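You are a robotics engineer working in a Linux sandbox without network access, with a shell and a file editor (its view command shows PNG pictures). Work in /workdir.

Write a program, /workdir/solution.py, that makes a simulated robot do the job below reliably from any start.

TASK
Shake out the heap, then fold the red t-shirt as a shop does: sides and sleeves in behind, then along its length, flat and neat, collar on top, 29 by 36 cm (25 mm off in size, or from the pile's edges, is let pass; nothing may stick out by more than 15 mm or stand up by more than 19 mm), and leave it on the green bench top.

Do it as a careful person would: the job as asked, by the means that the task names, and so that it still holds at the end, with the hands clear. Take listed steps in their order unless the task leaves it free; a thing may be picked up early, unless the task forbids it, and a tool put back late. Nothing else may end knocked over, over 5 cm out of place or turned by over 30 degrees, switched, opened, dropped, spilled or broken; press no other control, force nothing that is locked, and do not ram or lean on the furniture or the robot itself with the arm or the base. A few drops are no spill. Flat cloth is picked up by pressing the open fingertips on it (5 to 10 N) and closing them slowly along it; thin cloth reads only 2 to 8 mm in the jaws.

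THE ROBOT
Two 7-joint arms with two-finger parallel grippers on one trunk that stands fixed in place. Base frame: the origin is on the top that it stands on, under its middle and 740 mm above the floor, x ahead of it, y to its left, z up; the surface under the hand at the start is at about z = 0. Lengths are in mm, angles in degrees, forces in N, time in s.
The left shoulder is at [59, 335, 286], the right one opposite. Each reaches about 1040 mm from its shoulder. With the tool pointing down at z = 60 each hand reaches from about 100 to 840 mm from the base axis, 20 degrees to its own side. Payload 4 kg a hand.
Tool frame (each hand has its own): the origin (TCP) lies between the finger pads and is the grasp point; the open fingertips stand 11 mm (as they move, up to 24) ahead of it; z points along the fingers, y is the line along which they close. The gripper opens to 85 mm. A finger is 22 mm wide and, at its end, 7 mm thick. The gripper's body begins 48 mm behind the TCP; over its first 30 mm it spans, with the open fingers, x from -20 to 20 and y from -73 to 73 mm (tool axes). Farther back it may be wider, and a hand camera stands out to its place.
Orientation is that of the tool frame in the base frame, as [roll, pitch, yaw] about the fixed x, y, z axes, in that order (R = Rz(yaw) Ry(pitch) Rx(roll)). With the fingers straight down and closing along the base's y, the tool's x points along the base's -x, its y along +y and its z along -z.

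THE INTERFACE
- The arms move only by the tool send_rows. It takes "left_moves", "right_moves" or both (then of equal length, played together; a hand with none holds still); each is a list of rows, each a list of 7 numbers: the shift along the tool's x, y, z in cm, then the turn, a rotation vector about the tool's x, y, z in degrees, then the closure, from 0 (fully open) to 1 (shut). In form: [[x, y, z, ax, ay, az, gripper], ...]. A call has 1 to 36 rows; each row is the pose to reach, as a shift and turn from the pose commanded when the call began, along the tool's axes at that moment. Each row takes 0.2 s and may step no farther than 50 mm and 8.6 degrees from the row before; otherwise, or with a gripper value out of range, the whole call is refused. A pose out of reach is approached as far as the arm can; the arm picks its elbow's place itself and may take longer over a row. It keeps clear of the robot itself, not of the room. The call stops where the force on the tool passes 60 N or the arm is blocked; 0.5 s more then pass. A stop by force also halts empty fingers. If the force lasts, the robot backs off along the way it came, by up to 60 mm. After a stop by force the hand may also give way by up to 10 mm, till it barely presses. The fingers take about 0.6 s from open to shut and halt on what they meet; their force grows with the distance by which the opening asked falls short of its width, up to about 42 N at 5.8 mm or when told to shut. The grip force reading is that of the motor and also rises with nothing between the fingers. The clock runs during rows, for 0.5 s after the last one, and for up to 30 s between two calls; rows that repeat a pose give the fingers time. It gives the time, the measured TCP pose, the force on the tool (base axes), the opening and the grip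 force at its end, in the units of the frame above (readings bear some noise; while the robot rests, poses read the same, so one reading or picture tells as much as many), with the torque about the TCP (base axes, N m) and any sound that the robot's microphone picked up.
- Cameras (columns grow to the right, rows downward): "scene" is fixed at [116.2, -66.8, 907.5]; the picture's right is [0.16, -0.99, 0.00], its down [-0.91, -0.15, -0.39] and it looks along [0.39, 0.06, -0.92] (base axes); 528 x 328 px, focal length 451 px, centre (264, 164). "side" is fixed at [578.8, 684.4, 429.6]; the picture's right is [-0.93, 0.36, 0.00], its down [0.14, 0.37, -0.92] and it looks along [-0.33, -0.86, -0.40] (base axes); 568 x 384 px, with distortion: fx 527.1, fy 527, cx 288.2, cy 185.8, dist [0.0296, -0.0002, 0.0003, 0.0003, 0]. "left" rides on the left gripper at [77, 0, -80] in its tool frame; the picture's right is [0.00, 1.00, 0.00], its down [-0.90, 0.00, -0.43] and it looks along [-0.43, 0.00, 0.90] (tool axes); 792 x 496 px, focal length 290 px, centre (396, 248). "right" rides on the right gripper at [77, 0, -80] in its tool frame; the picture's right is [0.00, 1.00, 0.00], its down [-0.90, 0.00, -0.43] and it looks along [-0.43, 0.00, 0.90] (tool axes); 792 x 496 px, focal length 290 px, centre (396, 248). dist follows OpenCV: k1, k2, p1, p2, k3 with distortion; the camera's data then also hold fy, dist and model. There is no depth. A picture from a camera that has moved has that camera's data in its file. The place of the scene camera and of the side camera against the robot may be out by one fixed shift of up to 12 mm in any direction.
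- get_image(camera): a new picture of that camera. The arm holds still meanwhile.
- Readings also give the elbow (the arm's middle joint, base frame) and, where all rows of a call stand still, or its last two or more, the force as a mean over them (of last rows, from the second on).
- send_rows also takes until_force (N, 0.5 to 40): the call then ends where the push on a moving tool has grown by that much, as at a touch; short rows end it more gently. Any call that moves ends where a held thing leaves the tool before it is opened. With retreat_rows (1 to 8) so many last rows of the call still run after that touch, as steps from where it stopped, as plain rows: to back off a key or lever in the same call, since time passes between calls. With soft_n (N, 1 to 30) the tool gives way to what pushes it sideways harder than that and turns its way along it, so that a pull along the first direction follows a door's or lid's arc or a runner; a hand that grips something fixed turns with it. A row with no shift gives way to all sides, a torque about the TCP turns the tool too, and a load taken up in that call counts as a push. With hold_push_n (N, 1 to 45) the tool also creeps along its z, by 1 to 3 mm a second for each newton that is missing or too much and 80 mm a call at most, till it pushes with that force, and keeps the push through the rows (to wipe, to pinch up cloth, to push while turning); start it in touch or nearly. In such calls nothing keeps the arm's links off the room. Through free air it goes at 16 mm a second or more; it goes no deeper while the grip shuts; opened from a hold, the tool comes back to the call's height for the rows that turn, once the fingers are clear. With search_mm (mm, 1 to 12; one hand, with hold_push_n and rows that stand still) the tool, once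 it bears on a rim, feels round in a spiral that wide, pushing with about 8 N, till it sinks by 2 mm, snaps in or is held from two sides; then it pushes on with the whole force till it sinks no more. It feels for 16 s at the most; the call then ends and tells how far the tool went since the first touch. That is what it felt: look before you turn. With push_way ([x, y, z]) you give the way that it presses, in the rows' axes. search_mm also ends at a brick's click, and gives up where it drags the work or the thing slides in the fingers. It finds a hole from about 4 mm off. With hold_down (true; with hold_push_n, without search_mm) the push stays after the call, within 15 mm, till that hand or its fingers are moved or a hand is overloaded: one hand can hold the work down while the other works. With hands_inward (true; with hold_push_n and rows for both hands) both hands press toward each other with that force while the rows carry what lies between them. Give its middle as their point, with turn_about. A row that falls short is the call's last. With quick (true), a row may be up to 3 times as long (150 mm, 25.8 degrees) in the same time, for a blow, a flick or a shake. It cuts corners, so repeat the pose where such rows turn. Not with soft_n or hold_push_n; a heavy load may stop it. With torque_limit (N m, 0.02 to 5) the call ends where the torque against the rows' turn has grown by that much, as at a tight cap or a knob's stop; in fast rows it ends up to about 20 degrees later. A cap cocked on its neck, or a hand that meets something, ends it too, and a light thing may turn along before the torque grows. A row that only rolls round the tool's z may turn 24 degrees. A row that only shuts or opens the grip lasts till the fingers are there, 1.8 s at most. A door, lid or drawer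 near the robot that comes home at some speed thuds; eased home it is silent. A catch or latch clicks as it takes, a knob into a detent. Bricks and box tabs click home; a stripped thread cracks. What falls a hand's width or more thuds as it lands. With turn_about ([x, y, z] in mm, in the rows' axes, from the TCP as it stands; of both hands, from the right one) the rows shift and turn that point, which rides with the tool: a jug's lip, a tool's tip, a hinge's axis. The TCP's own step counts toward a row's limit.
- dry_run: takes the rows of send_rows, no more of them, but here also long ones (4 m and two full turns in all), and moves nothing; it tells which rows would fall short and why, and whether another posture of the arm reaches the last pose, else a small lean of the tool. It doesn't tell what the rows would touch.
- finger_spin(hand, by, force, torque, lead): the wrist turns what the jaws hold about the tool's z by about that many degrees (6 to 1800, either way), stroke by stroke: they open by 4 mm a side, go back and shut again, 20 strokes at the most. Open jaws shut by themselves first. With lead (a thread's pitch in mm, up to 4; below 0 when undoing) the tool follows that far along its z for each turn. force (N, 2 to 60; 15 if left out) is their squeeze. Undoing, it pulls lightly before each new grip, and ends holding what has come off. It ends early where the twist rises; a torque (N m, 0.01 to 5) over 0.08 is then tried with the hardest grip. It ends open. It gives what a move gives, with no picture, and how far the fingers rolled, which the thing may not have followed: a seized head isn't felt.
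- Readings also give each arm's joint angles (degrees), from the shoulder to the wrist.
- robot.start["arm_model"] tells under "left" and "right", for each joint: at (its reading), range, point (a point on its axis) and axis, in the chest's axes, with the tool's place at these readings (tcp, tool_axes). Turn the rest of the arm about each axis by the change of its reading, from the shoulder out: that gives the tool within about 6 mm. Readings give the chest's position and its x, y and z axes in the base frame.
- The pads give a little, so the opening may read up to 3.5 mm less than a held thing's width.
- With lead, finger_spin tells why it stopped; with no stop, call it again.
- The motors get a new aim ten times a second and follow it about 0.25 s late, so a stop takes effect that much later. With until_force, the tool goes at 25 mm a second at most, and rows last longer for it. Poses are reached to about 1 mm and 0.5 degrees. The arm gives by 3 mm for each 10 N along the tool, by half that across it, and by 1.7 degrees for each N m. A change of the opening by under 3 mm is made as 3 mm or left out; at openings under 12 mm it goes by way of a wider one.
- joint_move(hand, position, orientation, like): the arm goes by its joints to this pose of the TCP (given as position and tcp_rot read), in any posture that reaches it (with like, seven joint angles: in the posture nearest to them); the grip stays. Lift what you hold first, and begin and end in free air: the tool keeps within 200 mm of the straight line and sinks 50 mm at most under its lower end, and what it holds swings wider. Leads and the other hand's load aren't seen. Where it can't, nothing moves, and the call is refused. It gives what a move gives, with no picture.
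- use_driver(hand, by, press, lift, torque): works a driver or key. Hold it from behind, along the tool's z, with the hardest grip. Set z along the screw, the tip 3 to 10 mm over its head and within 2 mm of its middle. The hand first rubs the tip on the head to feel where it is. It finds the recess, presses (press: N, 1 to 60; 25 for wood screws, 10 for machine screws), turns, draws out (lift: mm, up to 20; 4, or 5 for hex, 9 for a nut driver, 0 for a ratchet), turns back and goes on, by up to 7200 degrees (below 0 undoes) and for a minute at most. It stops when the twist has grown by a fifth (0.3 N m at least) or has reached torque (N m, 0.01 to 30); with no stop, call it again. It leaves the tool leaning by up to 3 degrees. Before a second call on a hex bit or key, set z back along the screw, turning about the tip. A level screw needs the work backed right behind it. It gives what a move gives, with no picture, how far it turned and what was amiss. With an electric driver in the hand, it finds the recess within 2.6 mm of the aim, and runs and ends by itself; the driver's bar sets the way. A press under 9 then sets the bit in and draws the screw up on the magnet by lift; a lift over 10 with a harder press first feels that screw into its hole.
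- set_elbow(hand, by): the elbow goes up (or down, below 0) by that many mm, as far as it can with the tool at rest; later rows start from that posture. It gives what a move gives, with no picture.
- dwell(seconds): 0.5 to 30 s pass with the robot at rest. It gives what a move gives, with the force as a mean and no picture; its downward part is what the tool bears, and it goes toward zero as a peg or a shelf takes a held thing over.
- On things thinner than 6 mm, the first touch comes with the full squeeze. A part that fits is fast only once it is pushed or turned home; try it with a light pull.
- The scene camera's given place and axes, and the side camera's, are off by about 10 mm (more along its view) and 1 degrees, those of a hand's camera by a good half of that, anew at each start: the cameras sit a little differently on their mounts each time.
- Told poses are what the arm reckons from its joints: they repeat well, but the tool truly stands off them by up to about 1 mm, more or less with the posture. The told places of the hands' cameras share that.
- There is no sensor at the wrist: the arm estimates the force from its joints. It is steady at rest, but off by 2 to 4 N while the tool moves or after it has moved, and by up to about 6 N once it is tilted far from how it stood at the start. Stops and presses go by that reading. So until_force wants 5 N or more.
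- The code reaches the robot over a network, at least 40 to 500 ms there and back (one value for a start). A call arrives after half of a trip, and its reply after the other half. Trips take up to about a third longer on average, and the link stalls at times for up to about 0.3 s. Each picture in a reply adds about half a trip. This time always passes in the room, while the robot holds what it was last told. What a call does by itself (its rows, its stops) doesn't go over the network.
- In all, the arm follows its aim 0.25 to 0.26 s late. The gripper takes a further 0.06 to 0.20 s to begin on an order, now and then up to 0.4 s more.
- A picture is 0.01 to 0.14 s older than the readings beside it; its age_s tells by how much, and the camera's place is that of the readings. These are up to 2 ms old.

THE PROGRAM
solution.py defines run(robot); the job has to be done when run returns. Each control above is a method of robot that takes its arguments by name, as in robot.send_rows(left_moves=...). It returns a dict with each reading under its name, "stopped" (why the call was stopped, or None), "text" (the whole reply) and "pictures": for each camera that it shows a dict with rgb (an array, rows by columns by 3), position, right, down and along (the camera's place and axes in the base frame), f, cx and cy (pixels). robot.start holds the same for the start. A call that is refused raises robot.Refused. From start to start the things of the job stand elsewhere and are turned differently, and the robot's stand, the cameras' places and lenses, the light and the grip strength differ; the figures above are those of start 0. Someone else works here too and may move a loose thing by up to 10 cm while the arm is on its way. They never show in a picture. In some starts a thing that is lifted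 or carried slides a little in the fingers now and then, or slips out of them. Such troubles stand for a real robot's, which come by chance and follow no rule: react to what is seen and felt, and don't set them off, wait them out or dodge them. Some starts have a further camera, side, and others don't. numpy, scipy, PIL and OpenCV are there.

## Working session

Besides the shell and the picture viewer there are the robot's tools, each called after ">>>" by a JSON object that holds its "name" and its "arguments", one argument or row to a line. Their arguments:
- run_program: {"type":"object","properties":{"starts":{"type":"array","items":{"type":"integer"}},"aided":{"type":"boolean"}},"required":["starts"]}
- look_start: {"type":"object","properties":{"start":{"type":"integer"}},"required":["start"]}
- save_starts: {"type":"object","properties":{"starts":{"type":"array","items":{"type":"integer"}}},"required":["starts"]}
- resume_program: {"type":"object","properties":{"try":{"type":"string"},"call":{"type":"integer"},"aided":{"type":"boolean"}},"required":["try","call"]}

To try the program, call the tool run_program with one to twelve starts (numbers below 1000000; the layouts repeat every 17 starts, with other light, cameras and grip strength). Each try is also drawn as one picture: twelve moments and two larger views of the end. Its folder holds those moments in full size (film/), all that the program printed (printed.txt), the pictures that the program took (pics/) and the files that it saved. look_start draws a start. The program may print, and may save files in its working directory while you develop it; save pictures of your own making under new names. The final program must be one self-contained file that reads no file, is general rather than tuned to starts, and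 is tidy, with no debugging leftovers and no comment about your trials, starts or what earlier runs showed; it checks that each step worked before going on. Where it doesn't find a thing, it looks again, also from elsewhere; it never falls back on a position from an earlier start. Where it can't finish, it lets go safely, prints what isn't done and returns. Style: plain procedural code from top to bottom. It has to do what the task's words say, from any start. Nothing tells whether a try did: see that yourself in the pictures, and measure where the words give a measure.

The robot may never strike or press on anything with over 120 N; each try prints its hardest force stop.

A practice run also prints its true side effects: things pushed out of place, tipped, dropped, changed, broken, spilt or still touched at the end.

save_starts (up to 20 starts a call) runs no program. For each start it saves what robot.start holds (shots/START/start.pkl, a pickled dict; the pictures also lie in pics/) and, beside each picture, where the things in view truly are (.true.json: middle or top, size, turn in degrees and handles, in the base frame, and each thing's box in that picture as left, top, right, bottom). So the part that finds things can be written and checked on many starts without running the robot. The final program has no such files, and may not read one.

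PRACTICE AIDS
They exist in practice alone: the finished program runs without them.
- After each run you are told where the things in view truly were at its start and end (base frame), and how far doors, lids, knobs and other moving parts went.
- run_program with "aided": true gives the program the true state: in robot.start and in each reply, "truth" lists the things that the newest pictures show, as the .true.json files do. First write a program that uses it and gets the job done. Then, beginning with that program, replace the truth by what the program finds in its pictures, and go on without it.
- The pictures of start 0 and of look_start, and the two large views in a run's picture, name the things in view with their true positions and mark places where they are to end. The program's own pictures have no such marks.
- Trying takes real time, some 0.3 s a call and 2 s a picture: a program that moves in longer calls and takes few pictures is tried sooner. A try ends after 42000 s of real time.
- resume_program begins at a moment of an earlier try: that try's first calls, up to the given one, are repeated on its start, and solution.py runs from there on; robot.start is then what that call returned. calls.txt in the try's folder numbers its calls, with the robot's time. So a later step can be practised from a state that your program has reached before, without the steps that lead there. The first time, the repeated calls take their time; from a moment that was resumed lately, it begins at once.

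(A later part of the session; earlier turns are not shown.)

```bash
cd /workdir; wc -l src/*; cat src/a_motion.py src/b_vision.py
```

```text
  298 src/a_motion.py
  233 src/b_vision.py
  267 src/c_shirt.py
  186 src/d_hands.py
  377 src/e_steps.py
   49 src/z_dev.py
 1410 total
"""Shake out a heaped t-shirt and fold it as a shop does, with two arms and their hand cameras."""
import contextlib
import itertools

import cv2
import numpy as np
from scipy.optimize import least_squares
from scipy.spatial import cKDTree
from scipy.spatial.transform import Rotation as Rot

HANDS = ("left", "right")
OTHER = {"left": "right", "right": "left"}
SIDE = {"left": 1, "right": -1}
UPPER_ARM, FOREARM, WRIST_TO_TIPS, SHOULDER_HEIGHT = 420.8, 314.3, 331.0, 286.0
# Balls that cover a gripper, its camera and the wrist: tool x, y, z and radius.
HAND_BALLS = np.array([[0, 0, 8, 14], [0, 45, -60, 28], [0, -45, -60, 28], [0, 0, -100, 44], [80, 0, -82, 22],
                       [-45, 0, -110, 24], [55, 24, -155, 26], [55, -24, -155, 26], [0, 0, -170, 46],
                       [0, 0, -240, 52], [0, 0, -310, 56]], float)
ARM_RADII = np.r_[HAND_BALLS[:, 3], 50, 50, 50, 58, 52, 52, 52]

# What is known of the robot and the room, and the last readings.
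W = {}


class Trouble(Exception):
    """A step did not work out."""


class OutOfReach(Trouble):
    """A step can't be done where the shirt lies."""


def unit(v):
    return np.asarray(v, float) / max(np.linalg.norm(v), 1e-9)


def heading(v):
    return np.degrees(np.arctan2(v[1], v[0]))


def direction(angle):
    return np.array([np.cos(np.radians(angle)), np.sin(np.radians(angle))])


def axes_of(angle):
    """Rows: the direction at this angle, and the one to its left."""
    return np.array([direction(angle), direction(angle + 90)])


def wrap(angle):
    return (angle + 180) % 360 - 180


def at(xy, z):
    return np.array([xy[0], xy[1], z], float)


# ---------------------------------------------------------------- arms
# A hand's state: the place of its fingertips (3), the way in which its camera stands out (yaw), the opening,
# and its lean (2) beyond the tilt that the arm needs at that place.

def load_arms(start):
    W["arm"], W["shoulder"], W["state"] = {}, {}, {}
    chest = np.array(start["chest position"], float)
    for hand in HANDS:
        model = start["arm_model"][hand]
        axes = np.array([unit(a) for a in model["axis"]])
        points = np.array(model["point"]) + chest
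        W["arm"][hand] = dict(at=np.array(model["at"]), limits=np.array(model["range"]).T, axes=axes, points=points,
                              skew=np.array([np.cross(np.eye(3), a) for a in axes]), tcp=model["tcp"] + chest,
                              tool=Rot.from_matrix(np.array(model["tool_axes"]).T).as_matrix())
        W["shoulder"][hand] = points[0, :2]
        sync(hand)


def forward(hand, q):
    """Tool place and axes, and the joints' places and axes, for a stack of postures."""
    arm = W["arm"][hand]
    a = np.radians(q - arm["at"])[..., None, None]
    turns = np.eye(3) + np.sin(a) * arm["skew"] + (1 - np.cos(a)) * (arm["skew"] @ arm["skew"])
    links = np.diff(np.vstack([arm["points"], arm["tcp"]]), axis=0)
    for j in range(1, 7):
        turns[:, j] = turns[:, j - 1] @ turns[:, j]
    ends = arm["points"][0] + np.cumsum((turns @ links[..., None])[..., 0], axis=1)
    joints = np.concatenate([np.broadcast_to(arm["points"][0], (len(q), 1, 3)), ends[:, :6]], axis=1)
    return ends[:, 6], turns[:, 6] @ arm["tool"], joints, (turns @ arm["axes"][..., None])[..., 0]


def cover(place, turn, joints):
    shoulder, elbow, wrist = joints[:, 1:2], joints[:, 3:4], joints[:, 5:6]
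    return np.concatenate([place[:, None] + HAND_BALLS[:, :3] @ turn.transpose(0, 2, 1),
                           wrist + (elbow - wrist) * np.array([.25, .5, .75, 1])[:, None],
                           elbow + (shoulder - elbow) * np.array([.25, .5, .75])[:, None]], axis=1)


def follow(hand, places, turns):
    """Postures that the arm takes along several paths, the balls that cover it, and how far it falls short."""
    low, high = W["arm"][hand]["limits"]
    q = np.tile(np.array(W["reply"][hand + "_joint angles"], float), (len(places), 1))
    place, turn, joints, axes = forward(hand, q)
    postures, balls, short = [], [], []
    for k in range(places.shape[1]):
        for step in range(3):
            d = turns[:, k] @ turn.transpose(0, 2, 1)
            error = np.c_[(places[:, k] - place) / 300, (d - d.transpose(0, 2, 1))[:, [2, 0, 1], [1, 2, 0]] / 2]
            if step == 2:
                break
            jac = np.concatenate([np.cross(axes, place[:, None] - joints) / 300, axes], axis=2)
            jac = jac * ((q > low) & (q < high) | (step == 0))[..., None]
            dq = jac @ np.linalg.solve(jac.transpose(0, 2, 1) @ jac + 1e-3 * np.eye(6), error[..., None])
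            q = np.clip(q + np.clip(np.degrees(dq[..., 0]), -25, 25), low, high)
            place, turn, joints, axes = forward(hand, q)
        postures.append(q)
        balls.append(cover(place, turn, joints))
        short.append(300 * np.linalg.norm(error, axis=1))
    return np.stack(postures, 1), np.stack(balls, 1), np.stack(short, 1)


def tilt_for(hand, places):
    """The least tilt of the fingers (a rotation vector) that leaves the arm at ease and the wrist off the wall."""
    out = places[:, :2] - W["shoulder"][hand]
    reach = np.linalg.norm(out, axis=1)[:, None]
    tilts = np.arange(-35, 120, 1.0)
    a = reach - WRIST_TO_TIPS * np.sin(np.radians(tilts))
    b = places[:, 2:] + WRIST_TO_TIPS * np.cos(np.radians(tilts)) - SHOULDER_HEIGHT
    span = np.hypot(a, b)
    bend = np.arccos(np.clip((span ** 2 - UPPER_ARM ** 2 - FOREARM ** 2) / (2 * UPPER_ARM * FOREARM), -1, 1))
    lift = np.arctan2(a, b) - np.arctan2(FOREARM * np.sin(bend), UPPER_ARM + FOREARM * np.cos(bend))
    wrist = 180 - tilts - np.degrees(lift + bend)
    strain = ((np.maximum(span - 700, 0) / 3) ** 2 + (np.maximum(275 - span, 0) / 3) ** 2
              + np.maximum(wrist - 100, 0) ** 2 + np.maximum(12 - wrist, 0) ** 2 + (np.maximum(90 - a, 0) / 10) ** 2)
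    cost = strain + 2 * np.abs(tilts)
    weight = np.exp(cost.min(1, keepdims=True) - cost)
    tilt = np.c_[out[:, 1], -out[:, 0]] / reach * ((weight * tilts).sum(1) / weight.sum(1))[:, None]
    if "bench" in W:
        back, left = W["bench"]["axes"]
        need = np.clip((places[:, :2] @ back - W["bench"]["wall"] + 130) / 3, -90, 32)
        tilt -= np.maximum(need + tilt @ left, 0)[:, None] * left
    return tilt


def tips_ahead(opening):
    """How far the fingertips stand ahead of the TCP."""
    return 11 + 53 * (np.cos(np.arcsin((opening / 2 - 5.1) / 57)) - 0.755)


def tips_offset(turns, opening):
    """From the TCP to the middle between the fingertips, taken at the height of their lowest corner."""
    axes = turns.as_matrix()
    sag = 8 * np.abs(axes[..., 2, 0:1]) + opening / 2 * np.abs(axes[..., 2, 1:2])
    return axes[..., 2] * tips_ahead(opening) - sag * [0, 0, 1]


def tool_poses(hand, states):
    lean = np.c_[tilt_for(hand, states[:, :3]) + states[:, 5:7], np.zeros(len(states))]
    upright = Rot.from_euler("xz", np.c_[np.full(len(states), 180), states[:, 3]], degrees=True)
    turns = Rot.from_rotvec(lean, degrees=True) * upright
    return states[:, :3] - tips_offset(turns, states[:, 4:5]), turns


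def azimuth(hand, place):
    return heading(np.asarray(place[:2]) - W["shoulder"][hand])


def sync(hand):
    """Take the hand's state from its readings."""
    reply, arm = W["reply"], W["arm"][hand]
    turn = Rot.from_euler("xyz", reply[hand + "_tcp_rot"], degrees=True)
    z = turn.apply([0, 0, 1])
    opening = W["state"][hand][4] if hand in W["state"] else min(reply[hand + "_gripper_width"], 85)
    place = reply[hand + "_position"] + tips_offset(turn, opening)
    lean = unit(np.cross([0, 0, -1], z)) * np.degrees(np.arccos(np.clip(-z[2], -1, 1)))
    yaw = heading((Rot.from_rotvec(-lean, degrees=True) * turn).apply([1, 0, 0]))
    near = azimuth(hand, place) - reply[hand + "_joint angles"][6] * arm["axes"][6] @ arm["tool"][:, 2]
    W["state"][hand] = np.r_[place, near + wrap(yaw - near), opening, lean[:2] - tilt_for(hand, place[None])[0]]


def place_of(hand):
    return W["state"][hand][:3].copy()


def pose(place=None, yaw=None, opening=None, lean=None):
    """A hand's goal; what is left out stays as it is."""
    goal = np.full(7, np.nan)
    for part, value in ((slice(0, 3), place), (3, yaw), (4, opening), (slice(5, 7), lean)):
        if value is not None:
            goal[part] = value
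    return goal


def trace(ways, quick=False, parts=12):
    """Row by row states of both hands through waypoints: dicts of goals by hand, maybe with speed and rows."""
    now = W["state"]
    rows = {hand: [] for hand in HANDS}
    fine = np.linspace(0, 1, parts + 1)
    for way in ways:
        goal = {hand: np.where(np.isnan(way[hand]), now[hand], way[hand]) if hand in way else now[hand]
                for hand in HANDS}
        need = np.full(parts, way.get("rows", 1) / parts)
        for hand in HANDS:
            if hand in way:
                places, turns = tool_poses(hand, now[hand] + fine[:, None] * (goal[hand] - now[hand]))
                angles = np.degrees((turns[:-1].inv() * turns[1:]).magnitude())
                lengths = np.linalg.norm(np.diff(places, axis=0), axis=1)
                need = np.maximum(need, np.maximum(angles / (20 if quick else 7.4),
                                                   5 * lengths / way.get("speed", 235)))
        clock = np.r_[0, np.cumsum(need)]
        count = int(np.ceil(clock[-1] - 0.02))
        shares = np.interp(np.arange(1, count + 1) * clock[-1] / count, clock, fine)
        for hand in HANDS:
            rows[hand].append(now[hand] + shares[:, None] * (goal[hand] - now[hand]))
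        now = goal
    return {hand: np.vstack(rows[hand]) for hand in HANDS}


def room_gaps(balls):
    """Least clearance between an arm and the walls, the things past the bench's end, the post and the arms' feet."""
    x, y, z = balls[..., 0], balls[..., 1], balls[..., 2]
    gaps = np.hypot(x + 0.2 * np.maximum(z - 90, 0), y) - np.where(z < 150, 65, 25)
    for foot in W["shoulder"].values():
        apart = np.hypot(np.hypot(x - foot[0], y - foot[1]), np.maximum(z - SHOULDER_HEIGHT, 0)) - 50
        gaps[..., :-3] = np.minimum(gaps, apart)[..., :-3]
    gaps[..., 1:] = np.minimum(gaps, z)[..., 1:]
    if "bench" in W:
        bench = W["bench"]
        back, left = np.moveaxis(balls[..., :2] @ bench["axes"].T, -1, 0)
        gaps = np.minimum(gaps, np.minimum(bench["wall"] - back, left - bench["right"]))
        for past, height in ((80, 100), (200, 350)):
            gaps = np.minimum(gaps, np.hypot(np.maximum(bench["left"] + past - left, 0), np.maximum(z - height, 0)))
    return (gaps - ARM_RADII).min(-1)


def rehearse(traces):
    """For each trace, how badly (in mm) it would fall short, pass a joint's end or come too near to something,
    and how far the elbows would have drifted sideways by its end."""
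    length = max(len(t["left"]) for t in traces)
    risk, drift, body = np.zeros(len(traces)), np.zeros(len(traces)), {}
    for hand in HANDS:
        states = np.stack([np.vstack([t[hand]] + [t[hand][-1:]] * (length - len(t[hand]))) for t in traces])
        if (states == W["state"][hand]).all():
            states = states[:, :1]
        distinct, index = np.unique(states.reshape(-1, 7), axis=0, return_inverse=True)
        places, turns = tool_poses(hand, distinct)
        index = index.reshape(len(traces), -1)
        q, body[hand], short = follow(hand, places[index], turns.as_matrix()[index])
        low, high = W["arm"][hand]["limits"]
        risk += np.maximum(short - 4, 0).max(1) + np.maximum(4 - np.minimum(q - low, high - q), 0).max((1, 2))
        risk += np.maximum(14 - room_gaps(body[hand]), 0).max(1)
        drift += np.abs(q[:, -1, 2])
    apart = np.linalg.norm(body["left"][:, :, :, None] - body["right"][:, :, None], axis=-1)
    return risk + np.maximum(16 - (apart - ARM_RADII[:, None] - ARM_RADII).min((1, 2, 3)), 0), drift


def play(rows, **options):
    """Send a trace; it is trouble if it doesn't run to its end."""
    hands = [hand for hand in HANDS if (rows[hand] != W["state"][hand]).any()] or ["left"]
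    for first in range(0, len(rows["left"]), 36):
        call, ends = {}, {}
        for hand in hands:
            states = rows[hand][first:first + 36]
            places, turns = tool_poses(hand, np.vstack([W["state"][hand], states]))
            back = turns[0].inv()
            call[hand + "_moves"] = np.c_[back.apply(places[1:] - places[0]) / 10,
                                          (back * turns[1:]).as_rotvec(degrees=True),
                                          np.clip(1 - states[:, 4] / 85, 0, 1)].tolist()
            ends[hand] = states[-1].copy(), places[-1]
        reply = W["reply"] = W["robot"].send_rows(**call, **options)
        missed = 0
        for hand, (state, place) in ends.items():
            if not reply["stopped"]:
                W["state"][hand] = state
            elif reply[hand + "_gripper_width"] > 16 or W["state"][hand][4] > 0:
                W["state"][hand][4] = min(reply[hand + "_gripper_width"], 85)
            miss = np.linalg.norm(place - reply[hand + "_position"])
            missed = max(missed, miss)
            if reply["stopped"] or miss > 15 or miss > 5 and state[2] > 100 and state[4] > 0:
                sync(hand)
        report(call, options, missed)  #DEV
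        if reply["stopped"] or missed > 30:
            raise Trouble(reply["stopped"] or "an arm fell short")


def move(*ways, quick=False):
    rows = trace(ways, quick, 96)
    risk = rehearse([rows])[0][0]
    log("risk", round(risk), why(rows)) if risk > 0 else None  #DEV
    if risk > 25:
        raise Trouble("the way is not free")
    play(rows, **({"quick": True} if quick else {}))


def choose(plans, extra=0):
    """The index of the best of several lists of waypoints, and its risk."""
    traces = [trace(ways) for ways in plans]
    risk, drift = rehearse(traces)
    best = int(np.argmin(6 * risk + 0.15 * drift + [len(t["left"]) for t in traces] + np.asarray(extra)))
    log("choose", best, "of", len(plans), "risk", round(risk[best]), "rows", len(traces[best]["left"]), why(traces[best]) if risk[best] else "")  #DEV
    return best, risk[best]


# ---------------------------------------------------------------- pictures

CELL = 2.0
CORNER = np.array([-400.0, -1100.0])
GRID = np.stack(np.meshgrid(CORNER[0] + CELL * np.arange(700), CORNER[1] + CELL * np.arange(1100), indexing="ij"),
                -1).astype(np.float32)


def shoot(camera):
    return labelled(W["robot"].get_image(camera=camera)["pictures"][camera], camera)


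def labelled(picture, camera):
    """A picture with its camera's name and the pixels that the hand's own fingers leave free."""
    free = np.ones(np.shape(picture["rgb"])[:2], np.uint8)
    if camera in HANDS:
        half, tips = W["state"][camera][4] / 2, tips_ahead(W["state"][camera][4]) + 4
        for side in (1, -1):
            finger = np.array([(-14, half - 5, tips), (-14, half + 11, tips), (14, half - 5, tips - 10),
                               (16, half + 27, -24), (22, half + 60, -50), (40, half - 12, -40)]) * [1, side, 1]
            seen = (finger - [77, 0, -80]) @ np.array([[0, 1, 0], [-0.902, 0, -0.431], [-0.431, 0, 0.902]]).T
            pixels = [picture["cx"], picture["cy"]] + picture["f"] * seen[:, :2] / seen[:, 2:]
            cv2.fillConvexPoly(free, cv2.convexHull(pixels.astype(np.int32)), 0)
        free[int(picture["cy"] + 0.74 * picture["f"]):] = 0
    return dict(picture, name=camera, free=free > 0)


def camera_of(picture, fix=None):
    """The camera's place and its axes (columns), set right by what the survey found."""
    axes = np.array([picture[k] for k in ("right", "down", "along")], float).T
    if fix is None:
        fix = W["fix"].get(picture["name"], np.zeros(6))
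    return picture["position"] + axes @ fix[:3], axes @ Rot.from_rotvec(fix[3:], degrees=True).as_matrix()


def to_bench(picture, pixels, fix=None):
    """Where the rays through these pixels meet the bench top, and how long they are."""
    place, axes = camera_of(picture, fix)
    rays = np.c_[(pixels + 0.5 - [picture["cx"], picture["cy"]]) / picture["f"], np.ones(len(pixels))] @ axes.T
    depth = place[2] / np.maximum(-rays[:, 2], 0.05)
    return place[:2] + rays[:, :2] * depth[:, None], depth * np.linalg.norm(rays, axis=1)


def sample(picture, image, points, height):
    """An image's values at points of a level plane; zero where the camera doesn't see them."""
    place, axes = camera_of(picture)
    seen = points @ axes[:2].astype(np.float32) + ((at((0, 0), height) - place) @ axes).astype(np.float32)
    scale = np.float32(picture["f"]) / np.maximum(seen[..., 2], 1e-3)
    return cv2.remap(image, (seen[..., 0] * scale + np.float32(picture["cx"] - 0.5)).clip(-9, 9999),
                     (seen[..., 1] * scale + np.float32(picture["cy"] - 0.5)).clip(-9, 9999), cv2.INTER_LINEAR)


def colours(picture):
    """Masks of the red cloth, the green top and brown wood."""
    rgb = cv2.GaussianBlur(np.asarray(picture["rgb"], np.float32), (0, 0), 0.7) + 4
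    red, blue = np.log(rgb[..., 0] / rgb[..., 1]), np.log(rgb[..., 2] / rgb[..., 1])
    if picture["name"] not in W["cast"]:
        greenish = (red < -0.1) & (blue < -0.05) & (rgb[..., 1] > 35) & picture["free"]
        if greenish.sum() > 2000:
            W["cast"][picture["name"]] = np.median(red[greenish]), np.median(blue[greenish])
    top_red, top_blue = W["cast"].get(picture["name"], (-0.35, -0.3))
    red, blue = red - top_red, blue - top_blue
    warm = (red > 0.65) & picture["free"]
    cloth = warm & (blue > -0.14) & (blue + 0.9 * red > 0.67)
    return cloth, (red < 0.14) & (np.abs(blue) < 0.16) & (rgb[..., 1] > 20) & picture["free"], warm & ~cloth


def cell_of(points):
    index = np.round((np.asarray(points) - CORNER) / CELL).astype(int)
    return index[..., 0].clip(0, GRID.shape[0] - 1), index[..., 1].clip(0, GRID.shape[1] - 1)


def disc(radius):
    return cv2.getStructuringElement(cv2.MORPH_ELLIPSE, (2 * int(radius / CELL) + 1,) * 2)


def evidence(pictures):
    """For each cell of the bench and each picture, how much it shows cloth and how much bare top."""
    cloth, bare = [], []
    for picture in pictures:
        red, green, wood = colours(picture)
        both = sample(picture, np.dstack([red, green, wood]).astype(np.float32), GRID, 2.0)
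        cloth.append(both[..., 0])
        bare.append(both[..., 1] + both[..., 2])
    return np.array(cloth), np.array(bare)


def shirt_mask(pictures, footprint=False):
    """The shirt as seen from above; with footprint, only where no picture shows the bare top."""
    cloth, bare = evidence(pictures)
    if footprint:
        mask = (cloth.max(0) > 0.5) & (bare.max(0) < 0.5)
    else:
        near = np.array([1 / np.maximum(((GRID - np.float32(p["position"][:2])) ** 2).sum(-1) + p["position"][2] ** 2,
                                        1) ** 2 for p in pictures])
        mask = (((cloth - bare) * near).sum(0) > 0) & (cloth.max(0) > 0.3)
    mask = cv2.morphologyEx((mask & W["area"]).astype(np.uint8), cv2.MORPH_OPEN, disc(3))
    count, labels, stats, _ = cv2.connectedComponentsWithStats(cv2.morphologyEx(mask, cv2.MORPH_CLOSE, disc(4)))
    on_bench = np.bincount(labels[W["top"]], minlength=count)[1:]
    if count < 2 or on_bench.max() * CELL ** 2 < 1000:
        return None
    outer = cv2.findContours((labels == 1 + on_bench.argmax()).astype(np.uint8), cv2.RETR_EXTERNAL,
                             cv2.CHAIN_APPROX_NONE)[0]
    return cv2.drawContours(np.zeros_like(mask), outer, 0, 1, -1)


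def outline_of(mask):
    contour = max(cv2.findContours(mask, cv2.RETR_EXTERNAL, cv2.CHAIN_APPROX_NONE)[0], key=len)
    return CORNER + CELL * contour[:, 0, ::-1]


# ---------------------------------------------------------------- the room

def green_rim(picture):
    """Pixels on the rim of the green top, the rim's direction at each, and some pixels from its inside."""
    green = cv2.morphologyEx(colours(picture)[1].astype(np.uint8), cv2.MORPH_OPEN, np.ones((7, 7)))
    count, labels, stats, _ = cv2.connectedComponentsWithStats(green)
    green = ((stats[:, cv2.CC_STAT_AREA] > 5000)[labels] & (green > 0)).astype(np.uint8)
    rim = cv2.morphologyEx(green, cv2.MORPH_GRADIENT, np.ones((3, 3)))
    rim &= cv2.erode(picture["free"].astype(np.uint8), np.ones((13, 13)), borderValue=0)
    rows, columns = [index[::5] for index in np.nonzero(rim)]
    slope = np.gradient(cv2.GaussianBlur(green.astype(np.float32), (0, 0), 4))
    along = np.c_[slope[0][rows, columns], -slope[1][rows, columns]]
    along /= np.maximum(np.linalg.norm(along, axis=1, keepdims=True), 1e-9)
    return np.c_[columns, rows].astype(float), along, 4.0 * np.argwhere(green[::4, ::4])[:, ::-1]


def fit_bench(pictures):
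    """Fit a rectangle to the green top, and with it the small errors of the two hand cameras."""
    rims, alongs, _ = zip(*[green_rim(p) for p in pictures])
    rim, length = map(np.concatenate, zip(*[to_bench(p, r) for p, r in zip(pictures, rims)]))
    step = np.vstack([to_bench(p, r + a)[0] for p, r, a in zip(pictures, rims, alongs)]) - rim
    outward, weight = np.degrees(np.arctan2(step[:, 0], -step[:, 1])), 600 / length * (length < 1400)

    def edges(angle):
        """The places of the front, back, right and left edges if the top is turned so, and the votes for them."""
        found = []
        for axis, facing in ((0, 180), (0, 0), (1, -90), (1, 90)):
            bins = ((rim @ axes_of(angle)[axis] + 2000) / 5).astype(int).clip(0, 800)
            votes = np.bincount(bins, (np.abs(wrap(outward - angle - facing)) < 10) * (weight > 0), 801)
            votes = np.convolve(votes[:800], [1, 2, 3, 3, 3, 2, 1], "same")
            found.append((5 * votes.argmax() - 1997.5, votes.max()))
        return np.array(found).T

    angle = max(np.arange(-45, 45, 1.0), key=lambda angle: edges(angle)[1].sum())
    if np.diff(edges(angle)[0]) @ [1, 0, -1] > 0:
        angle -= 90 * np.sign(angle)
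    guess = np.r_[angle, edges(angle)[0], np.zeros(12)]
    spread = np.r_[5, [40] * 4, [4, 4, 9, 0.5, 0.5, 0.5] * 2]
    side = np.abs(wrap(outward[:, None] - angle - [180, 0, -90, 90])).argmin(1)
    weight *= np.abs((outward - angle + 45) % 90 - 45) < 12

    def gaps(x):
        points = np.vstack([to_bench(p, r, x[5:].reshape(2, 6)[HANDS.index(p["name"])])[0]
                            for p, r in zip(pictures, rims)]) @ axes_of(x[0]).T
        return points[np.arange(len(side)), side // 2] - x[1 + side]

    x = guess
    for gate in (25, 12, 6):
        trust = weight * (np.abs(gaps(x)) * weight < gate) / 4
        x = least_squares(lambda x: np.r_[gaps(x) * trust, (x - guess) / spread], x,
                          loss="soft_l1", f_scale=0.5, x_scale=spread, max_nfev=12).x
    log("bench", x.round(2).tolist(), np.bincount(side[trust > 0]), np.abs(gaps(x)[trust > 0]).mean().round(2))  #DEV
    W["fix"] = dict(zip(HANDS, x[5:].reshape(2, 6)))
    W["bench"] = dict(angle=x[0], axes=axes_of(x[0]), front=x[1], wall=x[2], right=x[3], left=x[4])
    for hand in HANDS:
        sync(hand)


def map_room(pictures):
    """Mark the bench top, and for each cell how far it is from anything on which cloth can't lie."""
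    bench = W["bench"]
    back, left = np.moveaxis(GRID @ bench["axes"].T, -1, 0)
    strip = (back > bench["front"]) & (back < bench["wall"]) & (left > bench["right"])
    W["top"], W["area"] = strip & (left < bench["left"]), strip & (left < bench["left"] + 85)
    cloth, bare = evidence(pictures)
    seen = np.max([sample(p, p["free"].astype(np.float32), GRID, 2.0) for p in pictures], axis=0) > 0.5
    free = (((cloth + bare).max(0) > 0.5) | W["top"] & ~seen) & strip & (left < bench["left"] + 60)
    free = cv2.morphologyEx(free.astype(np.uint8), cv2.MORPH_CLOSE, disc(12))
    _, labels, stats, _ = cv2.connectedComponentsWithStats(1 - free)
    free[(stats[:, cv2.CC_STAT_AREA] * CELL ** 2 < 5000)[labels]] = 1
    for x, y, radius in [(*foot, 50) for foot in W["shoulder"].values()] + [(0, 0, 60)]:
        free[np.hypot(GRID[..., 0] - x, GRID[..., 1] - y) < radius] = 0
    W["room"] = CELL * (cv2.distanceTransform(free, cv2.DIST_L2, 5) - cv2.distanceTransform(1 - free, cv2.DIST_L2, 5))


def raise_elbows():
    """Bring an elbow that has drifted sideways back up."""
    for hand in HANDS:
        angles = W["reply"][hand + "_joint angles"]
        if angles[1] < 5 or abs(angles[2]) > 75:
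            out = azimuth(hand, place_of(hand))
            W["reply"] = W["robot"].joint_move(
                hand=hand, position=W["reply"][hand + "_position"], orientation=W["reply"][hand + "_tcp_rot"],
                like=[-out, 18, 0, 58, 0, 98, float(wrap(out - W["state"][hand][3]))])
            log("joint_move", hand, I(angles), I(W["reply"][hand + "_joint angles"]), W["reply"]["clock"])  #DEV
            angles = W["reply"][hand + "_joint angles"]
            sync(hand)
        if abs(angles[2]) > 20 and angles[1] > 11:
            W["reply"] = W["robot"].set_elbow(hand=hand, by=100)
            log("elbow", hand, I(angles), I(W["reply"][hand + "_joint angles"]), W["reply"]["clock"])  #DEV
            sync(hand)


def survey():
    """Look round from two spots well inside the green top; gives the pictures."""
    first = [labelled(p, name) for name, p in W["robot"].start["pictures"].items()]
    green = np.vstack([to_bench(p, green_rim(p)[2])[0] for p in first])
    hull = cv2.convexHull(green[np.linalg.norm(green, axis=1) < 1300].astype(np.float32))
    spots, merits = {}, {}
    for hand in HANDS:
        reach, angle = np.array(list(itertools.product((470, 430, 390, 350), range(-70, 71, 5)))).T
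        spots[hand] = W["shoulder"][hand] + (reach * direction(angle)).T
        inside = [cv2.pointPolygonTest(hull, tuple(p), True) for p in spots[hand]]
        merits[hand] = (np.minimum(inside, 170) + 0.2 * reach - 0.3 * np.abs(angle)
                        - 0.03 * np.linalg.norm(spots[hand] - place_of(hand)[:2], axis=1))
    apart = (spots["left"][:, None] - spots["right"]) @ unit(place_of("left") - place_of("right"))[:2]
    merit = merits["left"][:, None] + merits["right"] + np.minimum(apart, 320)
    spots = {hand: spots[hand][k] for hand, k in zip(HANDS, np.unravel_index(merit.argmax(), merit.shape))}
    log("perch", spots)  #DEV
    ahead = np.mean([azimuth(hand, spots[hand]) for hand in HANDS])
    move({hand: pose(at(spots[hand], 250), opening=85, lean=(0, 0)) for hand in HANDS},
         {hand: pose(yaw=ahead) for hand in HANDS})
    raise_elbows()
    pictures = [p for p in first if p["name"] in HANDS]
    for turn, height in ((80, 380), (-80, 380), (0, 380)):
        move({hand: pose(at(spots[hand], height), ahead + turn) for hand in HANDS})
        pictures += [shoot(hand) for hand in HANDS]
    fit_bench(pictures)
    map_room(pictures)
    return pictures[-6:]
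```

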